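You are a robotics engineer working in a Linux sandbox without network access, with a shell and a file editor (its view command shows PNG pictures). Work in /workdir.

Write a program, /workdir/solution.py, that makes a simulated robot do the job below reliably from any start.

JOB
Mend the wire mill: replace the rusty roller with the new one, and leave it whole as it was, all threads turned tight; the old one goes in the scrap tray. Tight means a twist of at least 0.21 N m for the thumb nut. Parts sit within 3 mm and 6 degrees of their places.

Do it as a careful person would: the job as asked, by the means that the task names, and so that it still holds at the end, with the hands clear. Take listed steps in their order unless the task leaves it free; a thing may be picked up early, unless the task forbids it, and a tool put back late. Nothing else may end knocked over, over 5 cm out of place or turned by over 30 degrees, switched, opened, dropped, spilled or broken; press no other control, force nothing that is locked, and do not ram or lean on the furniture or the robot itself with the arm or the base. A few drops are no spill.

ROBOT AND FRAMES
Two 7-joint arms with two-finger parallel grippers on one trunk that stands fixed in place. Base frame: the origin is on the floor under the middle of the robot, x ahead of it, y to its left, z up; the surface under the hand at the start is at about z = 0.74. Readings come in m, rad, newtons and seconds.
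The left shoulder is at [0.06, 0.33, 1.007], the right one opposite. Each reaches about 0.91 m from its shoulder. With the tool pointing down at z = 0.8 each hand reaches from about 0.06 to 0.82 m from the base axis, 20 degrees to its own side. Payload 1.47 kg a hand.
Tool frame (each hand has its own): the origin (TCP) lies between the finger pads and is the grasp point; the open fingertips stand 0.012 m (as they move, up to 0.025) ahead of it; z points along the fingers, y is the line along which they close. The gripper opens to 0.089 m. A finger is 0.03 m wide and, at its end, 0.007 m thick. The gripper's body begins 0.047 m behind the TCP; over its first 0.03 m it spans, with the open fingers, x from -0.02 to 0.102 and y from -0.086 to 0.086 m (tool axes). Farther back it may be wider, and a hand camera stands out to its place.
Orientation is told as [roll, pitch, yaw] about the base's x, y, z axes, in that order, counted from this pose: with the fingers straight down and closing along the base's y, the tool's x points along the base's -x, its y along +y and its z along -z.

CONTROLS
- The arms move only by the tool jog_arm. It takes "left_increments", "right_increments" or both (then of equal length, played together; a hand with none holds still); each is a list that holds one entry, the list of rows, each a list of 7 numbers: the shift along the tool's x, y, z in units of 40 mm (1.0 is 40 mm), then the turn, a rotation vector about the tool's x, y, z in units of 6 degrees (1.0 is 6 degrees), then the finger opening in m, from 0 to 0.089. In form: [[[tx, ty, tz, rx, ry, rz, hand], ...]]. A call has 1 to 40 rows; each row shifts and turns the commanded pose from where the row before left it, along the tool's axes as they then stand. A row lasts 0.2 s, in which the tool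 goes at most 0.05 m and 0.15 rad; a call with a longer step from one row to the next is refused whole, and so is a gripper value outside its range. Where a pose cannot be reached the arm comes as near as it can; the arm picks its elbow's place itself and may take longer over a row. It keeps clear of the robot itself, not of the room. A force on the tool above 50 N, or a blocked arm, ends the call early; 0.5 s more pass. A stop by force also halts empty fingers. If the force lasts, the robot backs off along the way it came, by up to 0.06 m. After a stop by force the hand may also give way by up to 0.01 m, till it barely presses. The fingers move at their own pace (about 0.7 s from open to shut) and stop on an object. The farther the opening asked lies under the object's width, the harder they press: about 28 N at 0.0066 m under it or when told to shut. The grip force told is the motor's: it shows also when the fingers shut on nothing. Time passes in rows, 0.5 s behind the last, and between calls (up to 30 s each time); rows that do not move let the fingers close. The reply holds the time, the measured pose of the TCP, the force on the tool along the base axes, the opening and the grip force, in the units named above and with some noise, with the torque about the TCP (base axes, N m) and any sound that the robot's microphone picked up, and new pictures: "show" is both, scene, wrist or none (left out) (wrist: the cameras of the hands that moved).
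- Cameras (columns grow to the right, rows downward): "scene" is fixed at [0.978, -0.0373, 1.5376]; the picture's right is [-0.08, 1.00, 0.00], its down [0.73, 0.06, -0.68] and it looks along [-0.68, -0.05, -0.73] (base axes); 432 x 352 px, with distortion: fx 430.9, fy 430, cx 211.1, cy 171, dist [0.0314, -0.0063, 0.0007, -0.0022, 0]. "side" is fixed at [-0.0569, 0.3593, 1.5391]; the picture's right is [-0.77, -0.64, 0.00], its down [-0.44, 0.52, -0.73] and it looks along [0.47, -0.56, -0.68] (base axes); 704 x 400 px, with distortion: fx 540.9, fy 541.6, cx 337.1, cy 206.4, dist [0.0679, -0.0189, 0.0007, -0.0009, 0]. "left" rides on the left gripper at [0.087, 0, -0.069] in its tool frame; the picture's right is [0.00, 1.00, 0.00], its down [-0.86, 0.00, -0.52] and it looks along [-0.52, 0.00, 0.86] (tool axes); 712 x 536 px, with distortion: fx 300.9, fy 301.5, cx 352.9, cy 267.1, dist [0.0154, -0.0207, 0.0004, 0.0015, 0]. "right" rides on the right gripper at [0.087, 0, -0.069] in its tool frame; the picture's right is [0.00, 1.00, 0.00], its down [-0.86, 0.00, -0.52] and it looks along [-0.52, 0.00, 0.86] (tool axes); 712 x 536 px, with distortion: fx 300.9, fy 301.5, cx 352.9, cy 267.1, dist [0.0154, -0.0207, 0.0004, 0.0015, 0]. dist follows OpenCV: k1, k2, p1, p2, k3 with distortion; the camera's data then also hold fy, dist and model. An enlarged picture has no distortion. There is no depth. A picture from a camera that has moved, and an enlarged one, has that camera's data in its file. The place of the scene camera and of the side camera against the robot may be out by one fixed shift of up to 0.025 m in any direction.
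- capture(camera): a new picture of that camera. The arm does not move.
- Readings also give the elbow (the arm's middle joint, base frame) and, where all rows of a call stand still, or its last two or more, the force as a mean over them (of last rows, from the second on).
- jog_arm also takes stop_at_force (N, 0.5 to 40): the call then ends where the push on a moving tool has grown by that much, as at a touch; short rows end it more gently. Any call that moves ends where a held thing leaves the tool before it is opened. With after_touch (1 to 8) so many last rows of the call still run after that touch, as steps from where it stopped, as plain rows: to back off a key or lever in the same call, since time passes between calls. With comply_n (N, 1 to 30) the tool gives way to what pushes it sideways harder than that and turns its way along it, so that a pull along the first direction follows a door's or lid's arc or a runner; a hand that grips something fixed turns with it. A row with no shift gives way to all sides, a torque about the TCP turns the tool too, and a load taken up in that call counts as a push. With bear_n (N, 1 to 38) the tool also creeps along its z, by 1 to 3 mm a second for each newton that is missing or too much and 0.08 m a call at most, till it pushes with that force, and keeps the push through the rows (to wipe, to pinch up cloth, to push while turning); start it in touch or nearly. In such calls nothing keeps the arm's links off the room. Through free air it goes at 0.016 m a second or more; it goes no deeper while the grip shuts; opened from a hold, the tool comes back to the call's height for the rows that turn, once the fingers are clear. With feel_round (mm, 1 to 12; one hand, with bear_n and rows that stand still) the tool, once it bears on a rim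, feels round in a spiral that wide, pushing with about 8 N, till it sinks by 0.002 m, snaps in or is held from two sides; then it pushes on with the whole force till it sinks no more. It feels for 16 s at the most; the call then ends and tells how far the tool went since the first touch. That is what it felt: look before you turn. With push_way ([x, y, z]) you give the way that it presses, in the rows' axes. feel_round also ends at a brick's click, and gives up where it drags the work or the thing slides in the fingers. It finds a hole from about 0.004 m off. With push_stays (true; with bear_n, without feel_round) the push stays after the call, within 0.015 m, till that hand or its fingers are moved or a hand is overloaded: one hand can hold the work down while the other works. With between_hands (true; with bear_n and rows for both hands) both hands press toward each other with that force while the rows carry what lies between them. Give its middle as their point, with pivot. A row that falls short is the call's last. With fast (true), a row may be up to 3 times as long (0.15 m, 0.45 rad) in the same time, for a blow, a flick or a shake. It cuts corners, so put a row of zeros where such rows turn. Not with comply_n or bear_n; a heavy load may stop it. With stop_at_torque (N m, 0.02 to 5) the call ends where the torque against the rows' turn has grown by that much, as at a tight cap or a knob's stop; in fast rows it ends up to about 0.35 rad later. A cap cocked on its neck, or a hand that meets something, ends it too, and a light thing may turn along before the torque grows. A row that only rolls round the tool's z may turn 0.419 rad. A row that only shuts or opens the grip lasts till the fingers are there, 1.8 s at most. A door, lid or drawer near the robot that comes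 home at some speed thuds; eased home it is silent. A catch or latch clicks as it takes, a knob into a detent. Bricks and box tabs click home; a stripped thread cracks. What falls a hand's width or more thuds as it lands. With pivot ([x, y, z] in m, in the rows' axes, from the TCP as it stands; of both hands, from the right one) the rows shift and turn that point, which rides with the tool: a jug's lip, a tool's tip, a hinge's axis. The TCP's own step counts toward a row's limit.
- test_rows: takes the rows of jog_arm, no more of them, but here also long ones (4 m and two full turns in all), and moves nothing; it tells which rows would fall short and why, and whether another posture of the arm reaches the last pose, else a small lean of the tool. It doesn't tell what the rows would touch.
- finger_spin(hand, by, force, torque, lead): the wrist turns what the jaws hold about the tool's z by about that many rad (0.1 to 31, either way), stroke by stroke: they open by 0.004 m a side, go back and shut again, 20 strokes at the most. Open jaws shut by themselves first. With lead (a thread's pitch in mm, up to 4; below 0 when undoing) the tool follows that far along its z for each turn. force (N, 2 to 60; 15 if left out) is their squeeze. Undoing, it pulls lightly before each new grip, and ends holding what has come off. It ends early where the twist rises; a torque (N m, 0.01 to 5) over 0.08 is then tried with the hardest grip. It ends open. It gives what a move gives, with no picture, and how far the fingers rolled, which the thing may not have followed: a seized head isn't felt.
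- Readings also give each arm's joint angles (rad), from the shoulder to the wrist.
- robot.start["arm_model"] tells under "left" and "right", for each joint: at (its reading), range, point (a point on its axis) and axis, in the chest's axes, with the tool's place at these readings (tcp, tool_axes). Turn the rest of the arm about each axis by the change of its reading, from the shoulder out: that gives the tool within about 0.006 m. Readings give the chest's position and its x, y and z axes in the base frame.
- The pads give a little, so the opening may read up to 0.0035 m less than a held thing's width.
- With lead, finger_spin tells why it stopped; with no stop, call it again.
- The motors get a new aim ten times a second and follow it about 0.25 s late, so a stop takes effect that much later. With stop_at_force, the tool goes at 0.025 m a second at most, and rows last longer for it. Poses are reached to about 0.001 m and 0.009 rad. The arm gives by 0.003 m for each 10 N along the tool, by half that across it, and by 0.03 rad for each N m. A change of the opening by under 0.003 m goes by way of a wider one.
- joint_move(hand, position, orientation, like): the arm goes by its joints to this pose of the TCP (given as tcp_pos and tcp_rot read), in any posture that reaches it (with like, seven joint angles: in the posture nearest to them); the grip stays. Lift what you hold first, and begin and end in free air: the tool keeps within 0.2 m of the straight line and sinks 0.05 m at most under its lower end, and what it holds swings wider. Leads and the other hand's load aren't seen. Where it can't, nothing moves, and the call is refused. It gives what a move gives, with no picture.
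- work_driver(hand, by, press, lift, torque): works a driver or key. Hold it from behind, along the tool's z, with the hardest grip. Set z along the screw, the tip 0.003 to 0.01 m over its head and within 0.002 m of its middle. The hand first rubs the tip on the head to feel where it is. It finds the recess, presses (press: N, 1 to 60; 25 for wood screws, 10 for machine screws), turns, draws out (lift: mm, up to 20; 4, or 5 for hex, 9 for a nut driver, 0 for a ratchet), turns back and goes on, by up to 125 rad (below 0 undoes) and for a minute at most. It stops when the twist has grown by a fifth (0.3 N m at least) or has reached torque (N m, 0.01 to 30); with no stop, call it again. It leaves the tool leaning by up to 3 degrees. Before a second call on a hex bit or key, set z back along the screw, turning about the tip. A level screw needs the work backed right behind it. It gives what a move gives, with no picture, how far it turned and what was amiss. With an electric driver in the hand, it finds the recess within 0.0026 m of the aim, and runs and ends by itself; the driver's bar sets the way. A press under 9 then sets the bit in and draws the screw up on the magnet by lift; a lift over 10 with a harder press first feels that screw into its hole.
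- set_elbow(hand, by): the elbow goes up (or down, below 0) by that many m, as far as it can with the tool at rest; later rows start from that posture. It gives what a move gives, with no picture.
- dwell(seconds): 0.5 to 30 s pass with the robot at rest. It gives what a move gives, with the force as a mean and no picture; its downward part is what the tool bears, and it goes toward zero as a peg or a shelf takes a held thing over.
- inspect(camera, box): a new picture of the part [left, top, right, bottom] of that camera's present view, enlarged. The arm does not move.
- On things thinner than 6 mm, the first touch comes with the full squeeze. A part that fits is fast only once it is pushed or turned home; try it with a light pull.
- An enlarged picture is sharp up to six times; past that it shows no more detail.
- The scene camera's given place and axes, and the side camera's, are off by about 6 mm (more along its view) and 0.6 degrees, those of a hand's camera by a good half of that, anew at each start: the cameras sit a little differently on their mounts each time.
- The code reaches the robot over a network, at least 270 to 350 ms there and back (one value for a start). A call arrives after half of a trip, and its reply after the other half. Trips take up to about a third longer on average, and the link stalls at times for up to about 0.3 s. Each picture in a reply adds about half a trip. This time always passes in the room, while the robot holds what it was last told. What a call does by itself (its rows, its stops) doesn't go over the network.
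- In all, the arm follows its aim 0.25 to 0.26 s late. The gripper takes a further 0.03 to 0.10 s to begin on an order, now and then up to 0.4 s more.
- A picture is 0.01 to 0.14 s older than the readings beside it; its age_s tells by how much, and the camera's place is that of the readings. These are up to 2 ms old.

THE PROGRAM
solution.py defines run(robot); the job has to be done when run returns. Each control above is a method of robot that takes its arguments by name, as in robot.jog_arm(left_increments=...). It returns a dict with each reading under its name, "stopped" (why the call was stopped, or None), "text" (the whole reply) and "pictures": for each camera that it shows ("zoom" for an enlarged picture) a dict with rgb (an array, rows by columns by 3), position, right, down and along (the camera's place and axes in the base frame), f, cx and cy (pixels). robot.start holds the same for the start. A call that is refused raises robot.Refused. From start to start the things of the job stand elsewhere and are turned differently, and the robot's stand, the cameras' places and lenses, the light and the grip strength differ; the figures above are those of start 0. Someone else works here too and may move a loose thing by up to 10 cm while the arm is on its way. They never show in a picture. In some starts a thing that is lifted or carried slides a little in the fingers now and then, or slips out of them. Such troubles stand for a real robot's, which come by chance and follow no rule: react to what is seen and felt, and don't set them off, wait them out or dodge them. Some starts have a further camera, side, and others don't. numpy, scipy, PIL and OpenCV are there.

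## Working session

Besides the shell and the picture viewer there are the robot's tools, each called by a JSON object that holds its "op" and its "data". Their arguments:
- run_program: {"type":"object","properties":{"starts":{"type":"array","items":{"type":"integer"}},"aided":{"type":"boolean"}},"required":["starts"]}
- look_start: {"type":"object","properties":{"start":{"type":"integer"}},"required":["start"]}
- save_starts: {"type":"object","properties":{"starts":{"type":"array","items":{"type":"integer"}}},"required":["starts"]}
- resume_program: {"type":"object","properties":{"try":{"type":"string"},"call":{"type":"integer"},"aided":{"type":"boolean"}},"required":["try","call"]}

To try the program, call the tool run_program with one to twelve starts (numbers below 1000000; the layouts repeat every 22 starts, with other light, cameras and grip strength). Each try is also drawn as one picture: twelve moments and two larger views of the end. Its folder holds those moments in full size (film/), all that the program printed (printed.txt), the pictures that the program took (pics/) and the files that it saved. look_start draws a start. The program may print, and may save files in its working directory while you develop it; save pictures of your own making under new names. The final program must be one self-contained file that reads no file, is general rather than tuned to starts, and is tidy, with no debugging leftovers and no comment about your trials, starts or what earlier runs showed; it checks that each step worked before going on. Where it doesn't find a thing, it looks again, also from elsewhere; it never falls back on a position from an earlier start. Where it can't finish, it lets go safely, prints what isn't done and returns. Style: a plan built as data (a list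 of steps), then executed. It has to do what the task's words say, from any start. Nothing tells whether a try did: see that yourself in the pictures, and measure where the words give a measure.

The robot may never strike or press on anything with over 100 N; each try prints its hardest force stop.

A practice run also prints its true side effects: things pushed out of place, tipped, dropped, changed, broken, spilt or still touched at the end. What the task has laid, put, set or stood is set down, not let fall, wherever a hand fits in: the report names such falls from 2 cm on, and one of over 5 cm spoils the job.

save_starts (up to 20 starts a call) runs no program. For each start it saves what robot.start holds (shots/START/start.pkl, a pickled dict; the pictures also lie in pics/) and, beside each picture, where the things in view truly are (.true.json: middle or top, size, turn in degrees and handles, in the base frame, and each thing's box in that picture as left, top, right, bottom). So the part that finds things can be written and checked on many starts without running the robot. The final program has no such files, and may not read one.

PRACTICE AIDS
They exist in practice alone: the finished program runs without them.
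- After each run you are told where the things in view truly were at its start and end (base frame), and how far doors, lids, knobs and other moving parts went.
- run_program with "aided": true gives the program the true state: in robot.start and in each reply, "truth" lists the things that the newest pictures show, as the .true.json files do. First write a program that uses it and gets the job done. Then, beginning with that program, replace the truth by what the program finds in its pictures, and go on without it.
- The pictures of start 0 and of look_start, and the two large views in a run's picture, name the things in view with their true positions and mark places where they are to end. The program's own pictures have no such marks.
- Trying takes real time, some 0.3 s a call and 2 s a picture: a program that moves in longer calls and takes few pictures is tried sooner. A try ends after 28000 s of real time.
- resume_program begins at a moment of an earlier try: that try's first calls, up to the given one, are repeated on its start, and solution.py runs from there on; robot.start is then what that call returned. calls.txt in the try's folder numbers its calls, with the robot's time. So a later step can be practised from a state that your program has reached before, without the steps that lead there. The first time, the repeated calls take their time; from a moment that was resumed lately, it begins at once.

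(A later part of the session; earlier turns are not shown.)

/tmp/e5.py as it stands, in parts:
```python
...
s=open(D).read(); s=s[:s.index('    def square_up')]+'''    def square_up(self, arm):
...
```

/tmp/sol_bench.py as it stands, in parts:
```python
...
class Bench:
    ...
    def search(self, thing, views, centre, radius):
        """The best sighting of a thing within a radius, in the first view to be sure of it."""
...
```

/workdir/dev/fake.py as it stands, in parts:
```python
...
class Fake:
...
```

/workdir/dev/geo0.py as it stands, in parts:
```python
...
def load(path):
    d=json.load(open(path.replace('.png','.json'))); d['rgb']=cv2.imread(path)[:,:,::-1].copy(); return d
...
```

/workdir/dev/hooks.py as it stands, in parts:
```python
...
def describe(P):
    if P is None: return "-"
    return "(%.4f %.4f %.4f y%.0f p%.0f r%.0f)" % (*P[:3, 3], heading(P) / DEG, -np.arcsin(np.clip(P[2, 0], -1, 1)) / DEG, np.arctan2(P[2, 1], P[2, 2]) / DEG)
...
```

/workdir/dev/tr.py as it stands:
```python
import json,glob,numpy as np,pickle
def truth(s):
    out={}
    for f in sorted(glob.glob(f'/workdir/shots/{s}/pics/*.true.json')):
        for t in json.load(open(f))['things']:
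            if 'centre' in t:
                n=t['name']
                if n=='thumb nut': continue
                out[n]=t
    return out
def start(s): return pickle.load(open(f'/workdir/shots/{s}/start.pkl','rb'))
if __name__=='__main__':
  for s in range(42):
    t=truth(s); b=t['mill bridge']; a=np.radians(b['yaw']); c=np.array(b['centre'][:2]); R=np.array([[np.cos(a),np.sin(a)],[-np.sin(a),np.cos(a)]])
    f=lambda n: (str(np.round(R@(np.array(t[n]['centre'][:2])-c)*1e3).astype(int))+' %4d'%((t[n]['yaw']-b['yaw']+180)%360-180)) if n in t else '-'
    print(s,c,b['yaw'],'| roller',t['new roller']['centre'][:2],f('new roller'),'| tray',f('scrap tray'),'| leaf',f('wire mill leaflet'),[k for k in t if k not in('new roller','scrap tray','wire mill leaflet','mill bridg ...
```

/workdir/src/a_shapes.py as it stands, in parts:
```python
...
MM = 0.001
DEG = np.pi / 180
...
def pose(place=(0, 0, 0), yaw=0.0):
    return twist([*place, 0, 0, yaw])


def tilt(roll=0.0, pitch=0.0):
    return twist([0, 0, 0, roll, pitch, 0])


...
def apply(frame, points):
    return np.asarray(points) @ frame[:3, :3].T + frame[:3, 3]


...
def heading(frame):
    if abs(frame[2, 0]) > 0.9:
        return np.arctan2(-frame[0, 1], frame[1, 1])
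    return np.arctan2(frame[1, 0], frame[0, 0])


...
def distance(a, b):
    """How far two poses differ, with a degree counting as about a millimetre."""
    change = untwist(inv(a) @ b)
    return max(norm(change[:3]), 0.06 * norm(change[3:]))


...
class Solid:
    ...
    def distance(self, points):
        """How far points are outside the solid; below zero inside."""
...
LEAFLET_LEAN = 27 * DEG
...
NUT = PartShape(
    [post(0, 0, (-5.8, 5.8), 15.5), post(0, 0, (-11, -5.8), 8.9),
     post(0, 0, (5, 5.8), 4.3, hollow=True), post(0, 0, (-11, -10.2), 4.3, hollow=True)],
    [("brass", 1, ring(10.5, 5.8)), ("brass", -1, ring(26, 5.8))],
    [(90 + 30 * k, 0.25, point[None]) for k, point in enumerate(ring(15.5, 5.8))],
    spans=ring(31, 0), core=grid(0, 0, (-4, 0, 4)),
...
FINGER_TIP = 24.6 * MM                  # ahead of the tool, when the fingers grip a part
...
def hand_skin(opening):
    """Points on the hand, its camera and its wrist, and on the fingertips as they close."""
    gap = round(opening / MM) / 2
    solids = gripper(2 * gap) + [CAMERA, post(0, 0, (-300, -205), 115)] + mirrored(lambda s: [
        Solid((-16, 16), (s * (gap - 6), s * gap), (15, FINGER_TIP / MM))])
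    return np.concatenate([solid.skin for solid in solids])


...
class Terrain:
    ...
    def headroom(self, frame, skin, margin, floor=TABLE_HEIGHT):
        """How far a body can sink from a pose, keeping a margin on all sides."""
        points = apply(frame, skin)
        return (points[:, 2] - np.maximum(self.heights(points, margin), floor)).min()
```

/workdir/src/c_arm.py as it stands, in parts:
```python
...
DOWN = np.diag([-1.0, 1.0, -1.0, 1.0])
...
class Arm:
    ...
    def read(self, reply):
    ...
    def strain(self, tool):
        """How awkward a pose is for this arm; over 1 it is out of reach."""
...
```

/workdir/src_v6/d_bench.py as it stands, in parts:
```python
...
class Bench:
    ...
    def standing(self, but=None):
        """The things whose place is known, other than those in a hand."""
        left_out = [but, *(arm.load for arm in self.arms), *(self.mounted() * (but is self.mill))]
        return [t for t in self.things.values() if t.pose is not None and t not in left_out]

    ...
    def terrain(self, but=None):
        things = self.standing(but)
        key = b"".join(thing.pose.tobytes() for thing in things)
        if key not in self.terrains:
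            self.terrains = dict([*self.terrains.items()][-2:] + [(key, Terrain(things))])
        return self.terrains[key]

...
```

```bash
cd /workdir && sed -n '/^FINGER_TIP/,$p' src/a_shapes.py; cat dev/pb.sh; ls dev
```

```text
FINGER_TIP = 24.6 * MM                  # ahead of the tool, when the fingers grip a part
PALM = [box(38, 50, (-230, -47)), Solid((-65, 0), (-35, 35), (-150, -90))]
CAMERA = Solid((20, 115), (-18, 18), (-130, -58))


@lru_cache(maxsize=None)
def gripper(opening):
    """The hand's solids in its tool frame, with the fingers this many mm apart."""
    gap = opening / 2
    tip = 55 * np.sqrt(1 - ((opening - 18) / 110) ** 2) - 30
    return PALM + mirrored(lambda s: [
        Solid((-16, 16), (s * gap, s * (gap + 8)), (tip - 15, tip)),
        Solid((-16, 16), (s * gap, s * (gap + 14)), (tip - 35, tip - 15)),
        Solid((-16, 16), (s * gap, s * (gap + 28)), (tip - 50, tip - 35)),
        Solid((-16, 16), (s * gap, s * (gap + 42)), (-100, tip - 50))])


@lru_cache(maxsize=None)
def hand_skin(opening):
    """Points on the hand, its camera and its wrist, and on the fingertips as they close."""
    gap = round(opening / MM) / 2
    solids = gripper(2 * gap) + [CAMERA, post(0, 0, (-300, -205), 115)] + mirrored(lambda s: [
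        Solid((-16, 16), (s * (gap - 6), s * gap), (15, FINGER_TIP / MM))])
    return np.concatenate([solid.skin for solid in solids])


@lru_cache(maxsize=None)
def hand_hull(opening):
    return hull(hand_skin(opening))


class Thing:
    """Something on the table: its shape, where it is, and for a part its seat in the mill."""

    def __init__(self, name, shape, seat=None):
        self.name, self.shape = name, shape
        self.seat = None if seat is None else pose(np.array(seat) * MM)
        self.pose = None
        self.former = np.eye(4)         # its last pose, while its pose is not known
        self.mounted = False
        self.fell_at = None             # where it left the fingers, till it is laid down again
        self.height = 0.0               # of a nut on its stud, over its seat

    def lose(self, last_place):
        self.pose, self.mounted = None, False
        self.former, self.fell_at = last_place, last_place[:2, 3]


class Terrain:
    """How high the things stand, as a map of the space in front of the robot."""

    CELL, CORNER, CELLS = 2 * MM, np.array([0.0, -0.9]), (600, 900)

    def __init__(self, things):
        self.maps = {0: np.full(self.CELLS[::-1], TABLE_HEIGHT, np.float32)}
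        skins = [apply(thing.pose, solid.skin) for thing in things for solid in thing.shape.solids]
        for skin in sorted(skins, key=lambda skin: skin[:, 2].max()):
            cv2.fillConvexPoly(self.maps[0], cv2.convexHull(self.cells(skin)), skin[:, 2].max())

    def cells(self, points):
        cells = np.rint((points[:, :2] - self.CORNER) / self.CELL).astype(np.int32)
        return np.clip(cells, 0, np.array(self.CELLS, np.int32) - 1)

    def heights(self, points, margin=0.0):
        """The height of the highest thing within a margin round each point."""
        reach = round(margin / self.CELL)
        if reach not in self.maps:
            disc = cv2.getStructuringElement(cv2.MORPH_ELLIPSE, (2 * reach + 1,) * 2)
            self.maps[reach] = cv2.dilate(self.maps[0], disc)
        x, y = self.cells(points).T
        return self.maps[reach][y, x]

    def headroom(self, frame, skin, margin, floor=TABLE_HEIGHT):
        """How far a body can sink from a pose, keeping a margin on all sides."""
        points = apply(frame, skin)
        return (points[:, 2] - np.maximum(self.heights(points, margin), floor)).min()
#!/bin/bash
# usage: pb.sh from to
export OMP_NUM_THREADS=1; cd /workdir
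FK=/tmp/fk python3 dev/phys.py "range($1,$2,2)" > /tmp/pa.log 2>/tmp/pa.err &
FK=/tmp/fk2 python3 dev/phys.py "range($1+1,$2,2)" > /tmp/pb.log 2>/tmp/pb.err; wait
sort -n /tmp/pa.log /tmp/pb.log > /tmp/p.log
awk '{print $2}' /tmp/p.log | sort | uniq -c | tr '\n' ' '; echo; tail -n 4 /tmp/pa.err
bias.py
cases.py
cl.sh
col.py
common.py
dims.json
dims_out.json
drops.py
ed.py
eq.sh
evalf.py
evalp.py
evalq.py
evalr.py
fake.py
final_a.py
final_b.py
full.py
geo0.py
holds.py
hooks.py
land.py
leaf.py
lg.sh
meas.py
pb.sh
phys.py
plan.py
replay.py
sheet.py
shift.py
show.py
showq.py
sway.py
t1.py
t2.py
t3.py
t4.py
tr.py
track.py
why.py
```

```bash
cd /workdir && python3 - <<'E'
import json,numpy as np,cv2,glob
P=np.array([.654,.239,.756]);out=[]
for f in sorted(glob.glob('runs/036_start116/pics/1[4-8]*_left.png')):
    j=json.load(open(f[:-4]+'.json'))
    d=P-np.array(j['position']);z=d@np.array(j['along'])
    u=j['cx']+j['f']*(d@np.array(j['right']))/z;v=j['cy']+j['f']*(d@np.array(j['down']))/z
    if z>0 and 60<u<650 and 60<v<476:
        im=cv2.imread(f);u=int(u);v=int(v)
        c=cv2.resize(im[v-60:v+60,u-60:u+60],None,fx=3.5,fy=3.5,interpolation=cv2.INTER_CUBIC)
        cv2.putText(c,f[-12:-9],(5,20),0,.6,(255,255,255),2);out.append((tuple(np.round(j['position'],2)),c))
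o=list(dict(out).values())[:6]
while len(o)%3:o.append(o[0]*0)
cv2.imwrite('v/a.png',np.vstack([np.hstack(o[i:i+3]) for i in range(0,len(o),3)]))
E
cat dev/why.py | head -60; cat dev/land.py | head -80
```

```text
import sys; sys.argv=['x','[]']; CASES=eval(os.environ['C']) if (os:=__import__('os')) else 0
exec(open('/workdir/dev/phys.py').read())
for i in CASES:
    rng=np.random.default_rng(i); snap=snaps[rng.integers(len(snaps))]; F=Phys(snap,i); job=F.job; part=job.things[F.name]; job.busy.load=None; part.pose=part.shape.plain(F.landed)
    print(i,part.name,describe(part.pose),'mill',describe(F.M),'leaf',describe(inv(F.M)@job.leaflet.pose))
    for t in job.standing(part): 
        if not t.mounted: print('   ',t.name,describe(inv(F.M)@t.pose))
    ways=job.prospects(part,part.pose,[],()); st=np.array([w.arm.strain(part.pose@w.grip) for w in ways]); print(len(ways),'reachable',(st<=1).sum(),'min strain',st.min())
    ter=job.terrain(part); L=[]
    for w in [w for w,s in zip(ways,st) if s<=1]:
        tool=part.pose@w.grip; L.append((min(ter.headroom(tool@pose((0,0,-b)),hand_skin(round(w.width+.006,3)),.002) for b in (0,.025,.05,HOVER)),describe(inv(F.M)@tool@DOWN)))
    print(sorted(L)[-3:])
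"""where dropped parts land"""
import sys; A0=sys.argv[1:]; sys.argv=['x','[]']
exec(open('/workdir/dev/phys.py').read().split("if __name__=='__main__':\n    if ARGS")[0])
snaps=[x for k in 'ab' for x in pickle.load(open(SNAP+k,'rb'))]; note=lambda *a:None
for i in eval(A0[0]):
    rng=np.random.default_rng(i); snap=snaps[rng.integers(len(snaps))]; F=Phys(snap,i); part=F.job.things[F.name]; T=F.landed; L=inv(F.M)@T; ly=apply(inv(F.true['leaflet']),apply(T,part.shape.skin))[:,1].max()
    pitch=abs(np.arcsin(np.clip(T[2,0],-1,1)))/DEG; gm=F.job.gap(part,T,[F.job.mill]); nut=part.shape is NUT
    kind='floor' if T[2,3]<.7 else 'held' if F.w[F.hand]>.024 else 'seat' if norm(T[:3,3]-F.job.seat(part)[:3,3])<.012 else 'steep' if pitch>48 and not nut else 'onmill' if T[2,3]>.79 else 'bymill' if gm<.008 else 'leaflet' if ly>-.1 else 'tray' if F.job.gap(part,T,[F.job.tray])<.003 else 'free'
    print(i,kind,part.name.split()[-1],'pitch %.0f'%pitch,(L[:3,3]*1e3).round(),'from',(apply(inv(F.M),snap['T'][:3,3])*1e3).round(),flush=True)
```

View /workdir/v/a.png

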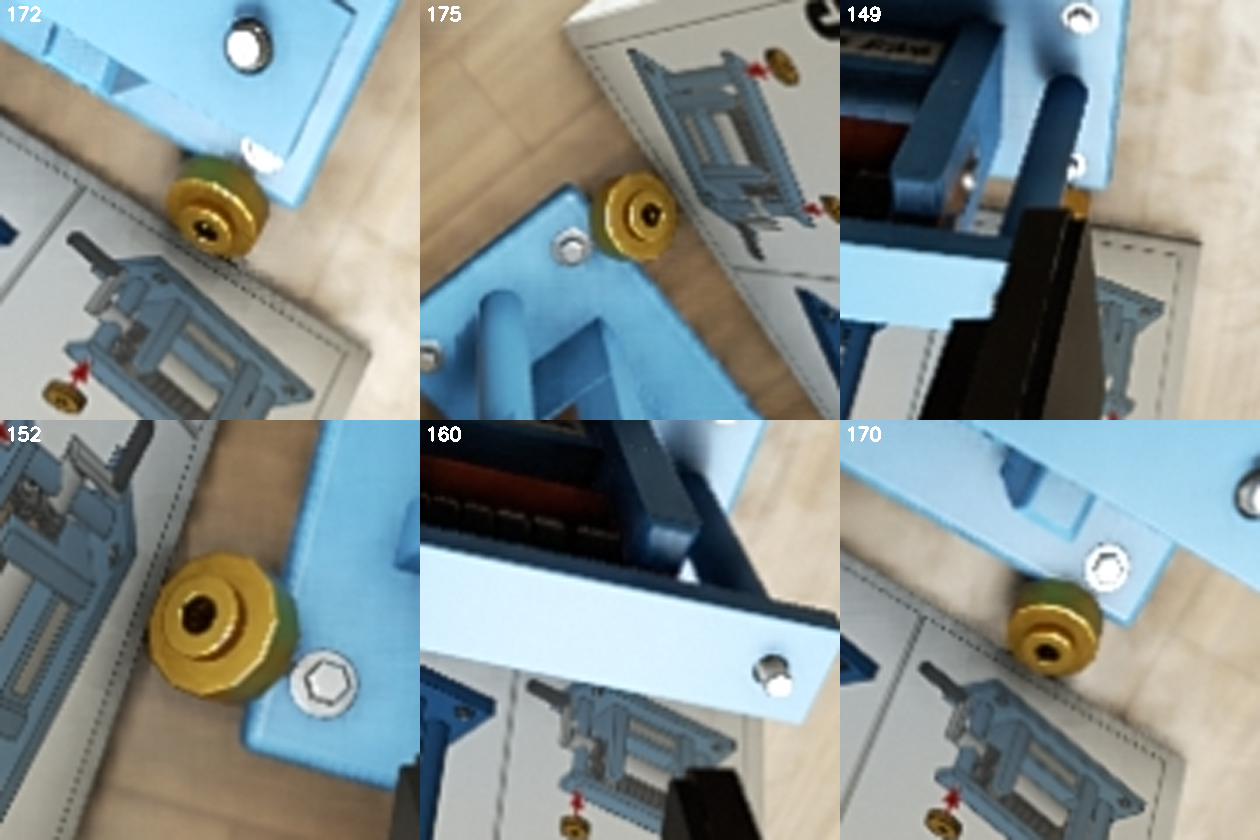

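```bash
cd /workdir && cat dev/phys.py
```

```text
"""my own physics bench: drops parts on their way and lets the handling code get them back (perception is truth plus noise)"""
import sys; ARGS=sys.argv[1:]
exec(open('/workdir/dev/fake.py').read().split("if __name__")[0])
import mujoco, traceback
SNAP='/tmp/snaps.pkl'
def collect():
    global F,Job
    out=[]
    for n in eval(ARGS[1]):
        F=Fake(n); J=Job; Job=lambda r:F.job; jog=F.jog_arm; step=[0]
        def spy(**k):
            h='left' if 'left_increments' in k else 'right'; rows=k[h+'_increments'][0]; a=[a for a in F.job.arms if a.side==h][0]
            if h in F.held and a.load and len(k)==1:
                T=F.tool[h]
                for r in rows:
                    N=T@twist(np.array(r[:6])*np.repeat([.04,6*DEG],3))
                    if norm(N[:3,3]-T[:3,3])>.004: out.append(dict(n=n,step=step[0],side=h,T=T,N=N,held=F.held[h],true=dict(F.true),mounted=[p.name for p in F.job.mounted()],fitter=F.job.fitter.side,known={k:t.pose for k,t in F.job.things.items()}))
                    T=N
            return jog(**k)
        F.jog_arm=spy; F.job.survey()
        for i,(what,f,a) in enumerate(PLAN[1:],1): step[0]=i; f(F.job,*a)
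        Job=J; print(n,len(out),'sim %.0f'%F.t,'picks',F.picks,'gap',F.gap,'cpu %.0f'%time.process_time(),flush=True)
    pickle.dump(out,open(SNAP+ARGS[2],'wb'))
def quat(T): return np.roll(Rotation.from_matrix(T[:3,:3]).as_quat(),1)
def S(v): return ' '.join('%.6f'%x for x in v)
def geoms(solids,T=np.eye(4),extra=''):
    o=''
    for s in solids:
        if s.hollow: continue
        if s.axis is None: o+=f'<geom type="box" size="{S(s.half)}" pos="{S(apply(T,s.centre))}" quat="{S(quat(T))}" {extra}/>'
        else: o+=f'<geom type="cylinder" size="{s.half[1]} {s.half[s.axis]}" pos="{S(apply(T,s.centre))}" quat="{S(quat(T@tilt(pitch=np.pi/2*(s.axis==0))))}" {extra}/>'
    return o
class Capped(Exception): pass
class Phys(Fake):
    def __init__(s,snap,seed):
        Fake.__init__(s,snap['n']); s.rng=rng=np.random.default_rng(seed); job=s.job; s.true=dict(snap['true']); M=s.M; h=snap['side']; name,H=snap['held']; s.name=name
        job.fitter=[a for a in job.arms if a.side==snap['fitter']][0]; job.roughness=lambda p:np.zeros(len(p))
        for k,t in job.things.items(): t.pose=snap['known'][k]; t.mounted=k in snap['mounted']
        job.leaflet.pose=s.true['leaflet']@pose((*rng.normal(0,LEAFERR,2),0),rng.normal(0,LEAFERR*2))
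        for a in job.arms: s.tool[a.side]=snap['T'] if a.side==h else a.rest(); s.wind[a.side]=a.polar(s.tool[a.side])[3]; s.w[a.side]=.03 if a.side==h else .041; a.opening=SHUT if a.side==h else .041
        for a in job.arms: a.read(s.reply())
        arm=job.busy=[a for a in job.arms if a.side==h][0]; arm.load,arm.hold=job.things[name],H
        s.true[name]=snap['T']@H; s.free=[p.name for p in job.parts if not p.mounted]
        L=s.true['leaflet']; sheet=L@pose((0,-.0945,0))@tilt(np.pi/2-LEAFLET_LEAN)
        w=geoms([box(350,290,(-30,0))],M@pose((0,.02,0)),'name="table"')+geoms([box(600,100,(-30,0))],M@pose((0,.36,-.0001)))+geoms([Solid((-215,215),(0,305),(-2,0))],sheet,'name="leaflet"')+geoms(TRAY.solids,s.true['scrap tray'])
        stud=[x for x in MILL.solids if x.half[0]<.004]
        w+=geoms([x for x in MILL.solids if x not in stud],M)+geoms(stud,M,'contype="2" conaffinity="2"')
        for p in job.parts:
            if p.mounted: w+=geoms(p.shape.solids,s.true[p.name]); continue
            P=s.true[p.name]; bits='' if 'roller' not in p.name else 'contype="3" conaffinity="3"'
            w+=f'<body name="{p.name}" pos="{S(P[:3,3])}" quat="{S(quat(P))}"><freejoint/>{geoms(p.shape.solids,extra=bits+" density=%s"%(chr(34)+"8000"+chr(34)))}</body>'
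        T=snap['T']; fing=''
        for sg in (-1,1):
            so=[Solid((-15,15),(0,sg*7),(9.6,24.6)),Solid((-15,15),(0,sg*12),(-10,9.6)),Solid((-15,15),(sg*2,sg*26),(-25,-10)),Solid((-15,15),(sg*10,sg*40),(-60,-25))]
            fing+=f'<body name="f{sg}" gravcomp="1"><joint name="j{sg}" type="slide" axis="0 {sg} 0" range="0 .0445" armature="1" damping="120"/>'+geoms(so,extra='contype="4" conaffinity="3" friction="1.1 .006 .0001" condim="4" mass=".02"')+'</body>'
        body=geoms([box(34,48,(-230,-47)),Solid((20,110),(-18,18),(-130,-58)),post(0,0,(-300,-205),100)],extra='contype="4" conaffinity="3" mass=".3"')
        xml=f'''<mujoco><option timestep=".002" integrator="implicitfast" cone="elliptic" impratio="10"/><default><geom friction=".45 .002 .00005" condim="6" solref=".005 1" solimp=".98 .995 .001"/></default>
        <worldbody>{w}<body name="aim" mocap="true" pos="{S(T[:3,3])}" quat="{S(quat(T))}"/><body name="hand" gravcomp="1" pos="{S(T[:3,3])}" quat="{S(quat(T))}"><freejoint/><inertial pos="0 0 0" mass="3" diaginertia=".03 .03 .03"/>{body}{fing}</body></worldbody>
        <equality><weld body1="aim" body2="hand" solref="-700 -45" solimp=".5 .5 .001" torquescale="1.5"/><joint joint1="j-1" joint2="j1" solref=".004 1" solimp=".99 .99 .001"/></equality>
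        <actuator><position joint="j1" kp="17000" forcerange="-56 56"/></actuator></mujoco>'''
        s.m=mujoco.MjModel.from_xml_string(xml); s.d=d=mujoco.MjData(s.m); s.hand=h; s.aim=T; s.knock=0; s.hard=0; s.drops=0
        s.mine={s.m.body(b).id for b in ('hand','f-1','f1')}; s.hb=s.m.body('hand').id
        for j in ('j-1','j1'): d.joint(j).qpos=.0165
        d.ctrl[0]=.0165+rng.uniform(0,.003); v=(snap['N'][:3,3]-T[:3,3])/.2; a=s.m.body(name).dofadr[0]; d.qvel[a:a+3]=v; d.qvel[a+3:a+6]=rng.normal(0,1,3); a=s.m.body('hand').dofadr[0]; d.qvel[a:a+3]=v
        s.go(snap['N'],.2); s.go(raised(snap['N'],.003),1); d.ctrl[0]=.01; s.go(s.aim,3)
        if PLACE:
            L=job.things[name].shape.resting(M@pose((rng.uniform(-.2,-.15),rng.uniform(-.12,0),0),rng.uniform(0,7))@eval(PLACE[1]),.7402); a=s.m.jnt_qposadr[s.m.body(name).jntadr[0]]; d.qpos[a:a+7]=np.r_[L[:3,3],quat(L)]; d.qvel[:]=0; s.go(s.aim,1)
        s.sync(); s.landed=s.true[name]; s.t=0; s.knock=s.hard=0
        for a in job.arms: a.read(s.reply())
    def body(s,n):
        b=s.d.body(n); T=np.eye(4); T[:3,:3]=b.xmat.reshape(3,3); T[:3,3]=b.xpos; return T
    def sync(s):
        for n in s.free: s.true[n]=s.body(n)
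        h=s.hand; a=[a for a in s.job.arms if a.side==h][0]; s.tool[h]=s.body('hand'); s.w[h]=float(2*s.d.joint('j1').qpos[0]); s.wind[h]+=wrap(a.polar(s.tool[h])[3]-s.wind[h])
    def force(s): return -s.d.efc_force[:3].copy()
    def go(s,T,dur,stop=None):
        q0,q1=quat(s.aim),quat(T); q1=q1*np.sign(q0@q1+1e-12); p0=s.aim[:3,3].copy(); n=max(int(dur/.01),1)
        for i in range(1,n+1):
            s.d.mocap_pos[0]=p0+(T[:3,3]-p0)*i/n; q=q0+(q1-q0)*i/n; s.d.mocap_quat[0]=q/norm(q)
            if s.want is not None: s.d.ctrl[0]+=np.clip(s.want-s.d.ctrl[0],-.0005,.0005)
            mujoco.mj_step(s.m,s.d,5); s.t+=.01
            if stop and i%2==0:
                why=stop(s.force())
                if why: s.aim=s.body('aim'); return why
        s.aim=T
    def switch(s,h):
        if h==s.hand: return
        s.hand=h; T=s.aim=s.tool[h]; a=s.m.jnt_qposadr[s.m.body('hand').jntadr[0]]; s.d.qpos[a:a+7]=np.r_[T[:3,3],quat(T)]; s.d.mocap_pos[0]=T[:3,3]; s.d.mocap_quat[0]=quat(T)
        for j in ('j-1','j1'): s.d.joint(j).qpos=s.w[h]/2
        s.want=s.d.ctrl[0]=s.w[h]/2; mujoco.mj_forward(s.m,s.d)
    def capture(s,camera):
        s.pics+=1; return Fake.capture(s,camera)
    pics=0; want=None
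    def jog_arm(s,left_increments=None,right_increments=None,stop_at_force=None,stop_at_torque=None,bear_n=None,push_way=None):
        h='left' if left_increments else 'right'; rows=(left_increments or right_increments)[0]; a=[a for a in s.job.arms if a.side==h][0]; s.switch(h)
        if s.t>900: raise Capped()
        f0=s.force(); why=None; avg=[f0]
        def stop(f):
            avg[0]=.6*avg[0]+.4*f; f=avg[0]; s.hard=max(s.hard,norm(f)) if not bear_n else s.hard
            if norm(f)>50: return 'force'
            if stop_at_force and norm(f-f0)>stop_at_force and way@(f-f0)*SIGN>.5*stop_at_force: return 'asked'
        for r in rows:
            d=np.array(r[:6])*np.repeat([.04,6*DEG],3); assert norm(d[:3])<=.05 and norm(d[3:])<=(.419 if not d[[0,1,3,4]].any() else .15),d
            T=s.aim@twist(d); way=T[:3,3]-s.aim[:3,3]; way/=norm(way)+1e-9
            if a.headway(T)<-.002: note('OUT OF REACH'); break
            dur=max(.2,norm(d[:3])/.025 if stop_at_force else 0)
            s.want=r[6]/2
            if abs(s.d.ctrl[0]-r[6]/2)>1e-4 and not d.any(): dur=.7
            if bear_n:
                for _ in range(3): s.go(raised(s.aim,-np.clip((bear_n+SIGN*s.force()[2])*6e-5,-.001,.001)),.04)
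                T=s.aim@twist(d)
            why=s.go(T,dur,stop); s.sync()
            if why: break
        if why=='force':
            c6=np.zeros(6); L=[]
            for k,c in enumerate(s.d.contact):
                mujoco.mj_contactForce(s.m,s.d,k,c6)
                if c6[0]>12: L.append((*[s.m.body(s.m.geom_bodyid[g]).name+':'+(s.m.geom(g).name or str(g)) for g in c.geom],round(c6[0]),(apply(inv(s.M),c.pos)*1e3).round().tolist()))
            note('FORCE',s.force().round(),'rows',len(rows),'stop',stop_at_force,bear_n,'row',(d/np.repeat([MM,DEG],3)).round(1),L[:4],sys._getframe(2).f_code.co_name,sys._getframe(3).f_code.co_name,sys._getframe(4).f_code.co_name)
            s.aim=s.body('hand')
        s.go(s.aim,.4); s.sync(); s.t+=.45
        return s.reply(why)
PLACE=os.environ.get('PLACE','').split(':') if 'PLACE' in os.environ else None
SIGN=1; LEAFERR=.002
def noisy(thing,k=1):
    T=F.true[thing.name]; return T if thing.shape in (MILL,TRAY) else T@twist(F.rng.normal(0,1,6)*np.repeat([.0005,.6*DEG],3)*k)
def p_sight(self,thing,view,guess,leeway):
    T=noisy(thing,.4)
    T=min((T@x for x in (thing.shape.symmetries if thing.shape is not NUT else [pose(yaw=a*DEG) for a in range(0,360,3)])),key=lambda T:distance(guess,T)); e=np.abs(untwist(inv(guess)@T))
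    return Sighting(.9,T) if (e<1.2*leeway+spread(2,2,2,3,3,3)).all() else Sighting(.1,guess)
def p_polish(self,thing,view,guess):
    T=noisy(thing,1+(thing.fell_at is not None))
    if norm(T[:3,3]-guess[:3,3])>.014 or T[2,3]<.7: return UNSEEN
    if thing.fell_at is None and min(lean(T@x) for x in thing.shape.symmetries)>8*DEG: return UNSEEN
    if thing.shape is BRIDGE and F.rng.random()<.5: T=T@pose(yaw=np.pi)
    still=thing.shape.lying(T)
    return Sighting(.9,still if distance(still,T)<.004 else T)
def p_search(self,thing,views,centre,radius):
    T=F.true[thing.name]
    return p_polish(self,thing,None,T) if views and norm(T[:2,3]-centre)<radius*1.2 else UNSEEN
class Done(Exception): pass
def test(i,snaps,verbose=False):
    global F,note
    rng=np.random.default_rng(i); snap=snaps[rng.integers(len(snaps))]; log=[]
    def note(*a):
        log.append(a[0] if a else '')
        if verbose and not str(a[0]).startswith(('    jog','settle','view','travel')): print('%6.1f'%F.t,*a,'  T',describe(inv(F.M)@F.true[F.name]).replace('0.','.'))
    F=Phys(snap,i); job=F.job; part=job.things[F.name]; t0=time.process_time(); land=inv(F.M)@F.landed
    where='(%4.0f %4.0f %3.0f) lean %3.0f'%(*land[:3,3]*1e3,min(lean(land@x) for x in part.shape.symmetries)/DEG)
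    def finish():
        if part.mounted: return
        if 'rusty' in part.name: return job.scrap(part.name)
        if snap['step']<6 and job.gap(part,part.pose)<.015: job.take_out(part.name)
        if part.shape is NUT:
            arm=job.fetch_for_seat(part); job.travel(arm,job.over_stud(part,1,.028)); job.line_up(arm,np.zeros(3))
        else: job.put_in(part.name)
    why=[]; res='FAIL'
    if F.landed[2,3]<.7: res='floor'
    elif F.w[F.hand]>.024: res='held'
    else:
      for _ in range(ATTEMPTS):
        try: job.get_ready(part.name); finish(); res='ok'; break
        except Trouble as e: why.append(str(e).replace(part.name,'#')); note('TROUBLE',e)
        except Capped: res='CAP'; break
        except Exception: res='CRASH'; traceback.print_exc(); break
    if res=='ok' and part.shape is BRIDGE and F.true[part.name][:3,0]@F.M[:3,0]<0: res='reversed'
    print(i,res,'L%d s%d'%(snap['n'],snap['step']),part.name[:7],where,'t %.0f parks %d drags %d hard %.0f cpu %.0f'%(F.t,log.count('spot'),log.count('drag'),F.hard,time.process_time()-t0),*dict.fromkeys(why),flush=True)
if __name__=='__main__':
    if ARGS[0]=='collect': collect()
    else:
        snaps=[x for k in 'ab' for x in pickle.load(open(SNAP+k,'rb'))]; snaps=[x for x in snaps if os.environ.get('ONLY','') in x['held'][0]]; snaps=[x for x in snaps if not PLACE or (PLACE[0] in x['held'][0] and x['step']>5 and (x['T'][2,3]>.85))]; Bench.sight=p_sight; Bench.polish=p_polish; Bench.search=p_search; note_view=lambda *a:None
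        for i in eval(ARGS[0]): test(i,snaps,len(ARGS)>1)
```

```bash
cd /workdir && cp -r src src_v7 && ls -la /tmp/snaps* && export OMP_NUM_THREADS=1 && (FK=/tmp/fk timeout 400 python3 dev/land.py "range(2000,2600,2)" > /tmp/la.log 2>/tmp/la.err & FK=/tmp/fk2 timeout 400 python3 dev/land.py "range(2001,2600,2)" > /tmp/lb.log 2>/tmp/lb.err; wait); cat /tmp/la.log /tmp/lb.log | sort -n > /tmp/l.log; wc -l /tmp/l.log; awk '{print $2,$3}' /tmp/l.log | sort | uniq -c | tr '\n' ';'; tail -3 /tmp/la.err; sed -n 1,40p dev/fake.py | cut -c1-260
```

```text
-rw-r--r-- 1 agent agent 782376 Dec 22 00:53 /tmp/snaps.pkla
-rw-r--r-- 1 agent agent 787259 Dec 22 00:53 /tmp/snaps.pklb
600 /tmp/l.log
     25 bymill bridge;     31 bymill nut;     43 bymill roller;      2 floor nut;     56 free bridge;    154 free nut;    114 free roller;     10 held roller;      3 leaflet bridge;      8 leaflet nut;     11 leaflet roller;      1 onmill nut;     31 onmill roller;     14 seat bridge;     33 seat nut;     21 seat roller;      2 steep bridge;      3 steep roller;      4 tray bridge;     34 tray roller;"""kinematic stand-in for the robot: tests the planning logic on all layouts without pictures"""
import os,sys,json,pickle,time
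D=os.environ.get('FK','/tmp/fk'); os.makedirs(D,exist_ok=True); os.chdir(D); sys.path.insert(0,'/workdir/dev')
exec(compile(open(os.environ.get('SOL','/workdir/solution.py')).read(),'solution.py','exec'))
from tr import truth,start
LEAF={0:(50,228,19),1:(-5,315,5),2:(110,189,-6),3:(95,255,-1),4:(5,265,-5),5:(110,272,-10),6:(69,164,-3),7:(0,189,5),8:(38,307,-12),9:(-26,334,-13),10:(97,313,10),11:(113,245,15),12:(-101,264,-17),13:(25,325,-10),14:(25,192,-5),15:(-19,257,0),16:(-53,273,-15),
TRAYS={0:(-38,-129,-2),7:(-46,-101,178),19:(69,-112,-175)}
class Fake:
    class Refused(Exception): pass
    def __init__(s,n,rng=None):
        s.start=start(n); t=truth(n); b=t['mill bridge']; M=s.M=pose([*b['centre'][:2],.74],b['yaw']*DEG); r=t['new roller']
        f=lambda v:M@pose((v[0]*MM,v[1]*MM,0),v[2]*DEG)
        s.job=Job(s); s.true={'mill':M,'leaflet':f(LEAF[n%22]),'scrap tray':f(TRAYS.get(n%22,(225,-135,0))),'new roller':pose([*r['centre'][:2],.7552],r['yaw']*DEG)@pose([-.005,0,0])}
        for p in s.job.mounted(): s.true[p.name]=M@p.seat
        s.tool={a.side:a.tool.copy() for a in s.job.arms}; s.w={a.side:.0885 for a in s.job.arms}; s.held={}; s.t=0
        s.wind={a.side:a.polar(a.tool)[3]+TURN*round((np.pi-a.last_joint-a.polar(a.tool)[3])/TURN) for a in s.job.arms}
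        s.on={'crank-side nut':0.,'other nut':0.}; s.gap=(1,''); s.maxwind=0; s.rng=rng; s.picks=0; s.high=0
    def reply(s,stopped=None):
        o={'t':s.t,'stopped':stopped,'text':''}
        for a in s.job.arms:
            h=a.side; T=s.tool[h]; o.update({h+'_tcp_pos':T[:3,3].round(4).tolist(),h+'_tcp_rot':Rotation.from_matrix((T@DOWN)[:3,:3]).as_euler('xyz').round(3).tolist(),h+'_gripper_width':s.w[h],
              h+'_joint angles':[0]*6+[(np.pi-s.wind[h])*a.roll_sign],h+'_contact_force':0,h+'_ft_torque':[0,0,.4],h+'_grasp_force':0,h+'_elbow':[0,0,0]})
        return o
    def capture(s,camera):
        a=[a for a in s.job.arms if a.side==camera][0]; C=s.tool[camera]@inv(a.camera_to_tool); p=dict(s.start['pictures'][camera]); s.t+=.5
        p.update(position=C[:3,3],right=C[:3,0],down=C[:3,1],along=C[:3,2]); return {'pictures':{camera:p}}
    def joint_move(s,hand,position,orientation,like):
        a=[a for a in s.job.arms if a.side==hand][0]; T=np.eye(4); T[:3,:3]=Rotation.from_euler('xyz',orientation).as_matrix(); T[:3,3]=position; s.tool[hand]=T@DOWN; s.wind[hand]=a.polar(T@DOWN)[3]; s.t+=3; return s.reply()
    def jog_arm(s,left_increments=None,right_increments=None,stop_at_force=None,stop_at_torque=None):
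        h='left' if left_increments else 'right'; rows=(left_increments or right_increments)[0]; a=[a for a in s.job.arms if a.side==h][0]; s.t+=.85
        assert 1<=len(rows)<=40
        for r in rows:
            d=np.array(r[:6])*np.repeat([.04,6*DEG],3); s.t+=max(.2,norm(d[:3])/.025 if stop_at_force else 0)
            assert norm(d[:3])<=.05 and norm(d[3:])<=(.419 if not d[[0,1,3,4]].any() else .15),d
            if r[6]<.025 and s.w[h]>.035:
                s.w[h]=r[6]; s.t+=.3
                for p in s.job.parts:
                    if norm(apply(inv(s.tool[h]),s.true[p.name][:3,3])-[0,0,.0165])<.014: s.held[h]=(p.name,inv(s.tool[h])@s.true[p.name]); s.w[h]=.03; s.picks+=p.shape is not NUT
            elif r[6]>=.025: s.held.pop(h,None); s.w[h]=r[6]
            T=s.tool[h]@twist(d); c=a.polar(T)
```

```bash
cd /workdir && cat > dev/pl.sh <<'E'
#!/bin/bash
# usage: pl.sh "list of cases"
export OMP_NUM_THREADS=1; cd /workdir; cp solution.py /tmp/sol_bench.py; export SOL=/tmp/sol_bench.py
FK=/tmp/fk python3 dev/phys.py "[$1][::2]" > /tmp/pa.log 2>/tmp/pa.err &
FK=/tmp/fk2 python3 dev/phys.py "[$1][1::2]" > /tmp/pb.log 2>/tmp/pb.err; wait
sort -n /tmp/pa.log /tmp/pb.log > /tmp/p.log
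awk '{print $2}' /tmp/p.log | sort | uniq -c | tr '\n' ' '; echo; tail -n 4 /tmp/pa.err
E
chmod +x dev/pl.sh; python3 - <<'E'
import re
L=[]
for l in open('/tmp/l.log'):
    i,k=l.split()[:2]; v=[float(x) for x in re.search(r'\[(.*?)\]',l)[1].split()]
    if k in('leaflet','steep') or (k=='bymill' and v[1]>0): L.append(i)
open('/tmp/hard.txt','w').write(','.join(L)); print(len(L))
E
timeout 560 dev/pl.sh $(cat /tmp/hard.txt); sort -n /tmp/pa.log /tmp/pb.log | grep -v " ok " | cut -c1-220; cat /tmp/pa.log /tmp/pb.log | wc -l
```

```text
61
      1 FAIL      60 ok 
2294 FAIL L0 s9 crank-s ( 117   23  11) lean   0 t 298 parks 0 drags 12 hard 21 cpu 71 no hand could get at the #
61
```

```bash
cd /workdir && cat > dev/tight.py <<'E'
exec(open('/workdir/dev/fake.py').read().split("if __name__")[0])
np.set_printoptions(precision=1,suppress=True,linewidth=200)
V=pickle.load(open('/workdir/runs/036_start116/views.pkl','rb')); v=V[-1]
F=Fake(6); job=F.job
for k,t in job.things.items():
    t.pose,t.mounted=v['things'][k][:2]
M=job.mill.pose; L=job.leaflet.pose; print('leaflet',describe(inv(M)@L))
nut=job.things['other nut']; nut.pose=pose((.6543,.2372,.751),-61*DEG)@tilt(pitch=-12*DEG)@tilt(145*DEG); print('nut',describe(inv(M)@nut.pose), (inv(M)@nut.pose)[:3,2].round(2).tolist())
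arm=job.arms[0]; sk=apply(nut.pose,NUT.skin); top=np.r_[nut.pose[:2,3],sk[:,2].max()]; print('top',apply(inv(M),top)*1e3)
obs=[(t.pose,t.shape.solids) for t in job.standing(nut) if t is job.mill or t.mounted]
def clear(tool,skin):
    P=apply(tool,skin); q=apply(inv(L),P); d=-((q[:,1]+.0945)*np.cos(LEAFLET_LEAN)-q[:,2]*np.sin(LEAFLET_LEAN)); d=np.maximum(d,np.maximum(abs(q[:,0])-.22,q[:,2]-.275))
    return min(d.min(),min(s.distance(apply(inv(T),P)).min() for T,S in obs for s in S),P[:,2].min()-.74)
from scipy.optimize import differential_evolution as de
def mk(x): return pose(top,heading(M)+x[0]*DEG)@tilt(x[1]*DEG)@tilt(pitch=x[2]*DEG)@pose((-14*MM*np.clip(x[2]/5,-1,1),x[3]*MM,FINGER_TIP))@DOWN
def f(x):
    T=mk(x); return -clear(T,hand_skin(0))*1e3+100*max(min(arm.strain(T),2)-1,0)
for lo in range(0,360,90):
    r=de(f,[(lo-45,lo+45),(-30,30),(-55,55),(-10,10)],seed=0,maxiter=25,popsize=10,polish=False); T=mk(r.x); print('drag',r.x,'clear %.1f strain %.2f'%(-r.fun,arm.strain(T)),'terrain %.1f'%(job.terrain(nut).headroom(T,hand_skin(0),0)*1e3))
def mk2(x): return pose(nut.pose[:3,3],heading(M)+x[0]*DEG)@tilt(x[1]*DEG)@tilt(pitch=x[2]*DEG)@pose((x[3]*MM,0,.02))@DOWN
def g(x):
    T=mk2(x); return -clear(T,hand_skin(.038))*1e3+100*max(min(arm.strain(T),2)-1,0)
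for lo in range(0,360,90):
    r=de(g,[(lo-45,lo+45),(-30,30),(-55,55),(-10,10)],seed=0,maxiter=25,popsize=10,polish=False); T=mk2(r.x); print('grip',r.x,'clear %.1f strain %.2f'%(-r.fun,arm.strain(T)),'axis.y %.2f'%(T[:3,1]@nut.pose[:3,2]))
E
time python3 dev/tight.py; sed -n '/^NUT = /,/^FINGER_TIP/p' src/a_shapes.py; sed -n '/^class PartShape/,/^STUD_X/p' src/a_shapes.py
```

```text
leaflet (0.0802 0.1628 0.0000 y-3 p0 r0)
nut (-0.0764 0.0607 0.0110 y-16 p-12 r145) [0.01, -0.6, -0.8]
top [-76.4  60.7  25.1]
drag [-24.4  30.  -36.1   5.9] clear 13.8 strain 0.97 terrain 19.1
drag [ 98.9 -24.5  -1.2   8.5] clear 4.4 strain 1.00 terrain -33.6
drag [216.5  23.7  54.9  -1. ] clear 12.2 strain 0.43 terrain 17.2
drag [314.2  24.5 -21.6  -5.9] clear 6.0 strain 0.80 terrain -35.8
grip [-31.6  17.5 -22.7   9.6] clear -6.4 strain 0.92 axis.y -0.72
grip [ 98.8 -24.3  -0.5   5.4] clear -4.0 strain 1.00 axis.y 0.41
grip [185.5 -13.7  21.4  -3.3] clear -6.7 strain 0.36 axis.y 0.77
grip [298.1  26.7   9.6  -8. ] clear -6.0 strain 0.74 axis.y -0.61
NUT = PartShape(
    [post(0, 0, (-5.8, 5.8), 15.5), post(0, 0, (-11, -5.8), 8.9),
     post(0, 0, (5, 5.8), 4.3, hollow=True), post(0, 0, (-11, -10.2), 4.3, hollow=True)],
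    [("brass", 1, ring(10.5, 5.8)), ("brass", -1, ring(26, 5.8))],
    [(90 + 30 * k, 0.25, point[None]) for k, point in enumerate(ring(15.5, 5.8))],
    spans=ring(31, 0), core=grid(0, 0, (-4, 0, 4)),
    shifts=(0, -4, 4, -8, 8), order=12, rolls=(0, 90, 180),
    lies=[(0, 0), (15, 0), (30, 0), (45, 0), (90, 0), (180, 0)])


def roller(barrel):
    """A roller has its origin in the middle of its barrel, and its x points to its gear."""
    return PartShape(
        [shaft((-35.4, 35.4), 0, 14.9), shaft((-55.4, -53), 0, 5.9), shaft((55.7, 64), 0, 15, 3)]
        + mirrored(lambda s: [
            Solid((s * 36.8, s * 53), (-11, 11), (-15.3, 15.3), bevel=1.5, weight=3)]),
        [(barrel, 1, grid((-26, -13, 0, 13, 26), (-7, 0, 7), 15)),
         ("brass", 0.6, grid((-48, -42, 42, 48), (-6, 0, 6), 15)),
         ("brass", -0.6, np.r_[grid((-45, 45), (-33, 33), 8), grid((-74, 76), (-6, 6), 8)]),
         ("dark", 0.4, grid((59, 62), (-8, 0, 8), 15)),
         ("dark", -0.4, grid((-59, -62), (-8, 0, 8), 15))],
        [(90, 2, grid((-53, -37, 37, 53), (-6, 0, 6), 15)),
         (0, 1, grid((-48, -42, 42, 48), (-11, 11), 15)),
         (0, 1, grid((-26, -13, 0, 13, 26), (-15.5, 15.5), 0)),
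         (90, 0.5, grid(64, (-9, 0, 9), 8)),
         (90, -1, grid((-20, -10, 0, 10, 20), (-6, 6), 15))],
        spans=np.roll(ring(30, 0, 24), 1, axis=1), core=grid(range(-33, 34, 3), 0, 0),
        shifts=(0, -10, 10, -18, 18), flips=True, rolls=(0, 75, -75),
        lies=[(roll, 0) for roll in (0, -10, 10, -20, 20, -27, 27, -34, 34, -73, 73, 90)])


FINGER_TIP = 24.6 * MM                  # ahead of the tool, when the fingers grip a part
class PartShape(Shape):
    """The shape of a loose part.

    Spans are the ways across it, from finger to finger, and each passes through its core line.
    Shifts move a grip off the middle. Lies are the (roll, pitch) in which it may be let go: from
    those up to 60 degrees it settles the right way up, in the others it stays. Rolls are the ways
    up in which it is looked for after a fall. A part that flips looks the same upside down.
    """

    def __init__(self, solids, patches, lines, spans, core, shifts, lies, rolls,
                 order=1, flips=False):
        super().__init__(solids, patches, lines, order)
        self.symmetries += [tilt(np.pi)] * flips
        self.spans, self.core, self.shifts = (np.array(v) * MM for v in (spans, core, shifts))
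        lies = [tilt(roll * DEG, pitch * DEG) for roll, pitch in lies]
        self.ups = np.array([(lie @ turn)[2, :3] for lie in lies for turn in self.symmetries])
        self.leans = np.repeat([lean(lie) for lie in lies], len(self.symmetries))
        self.stills = self.ups[(self.leans == 0) | (self.leans > 61 * DEG)]
        self.rolls = rolls

    def plain(self, frame):
        """Of the poses that look alike, the one that leans least; a nut's has its x level."""
        if self is NUT and lean(frame) > DEG:
            return frame @ pose(yaw=np.arctan2(-frame[2, 0], frame[2, 1]))
        alike = [frame @ turn for turn in self.symmetries]
        return min(alike, key=lambda same: round(lean(same), 3))


STUD_X, STUD_TOP, THREAD_PITCH = 79, 146, 1.25 * MM
real	2m19.964s
user	2m18.950s
sys	0m1.124s
```

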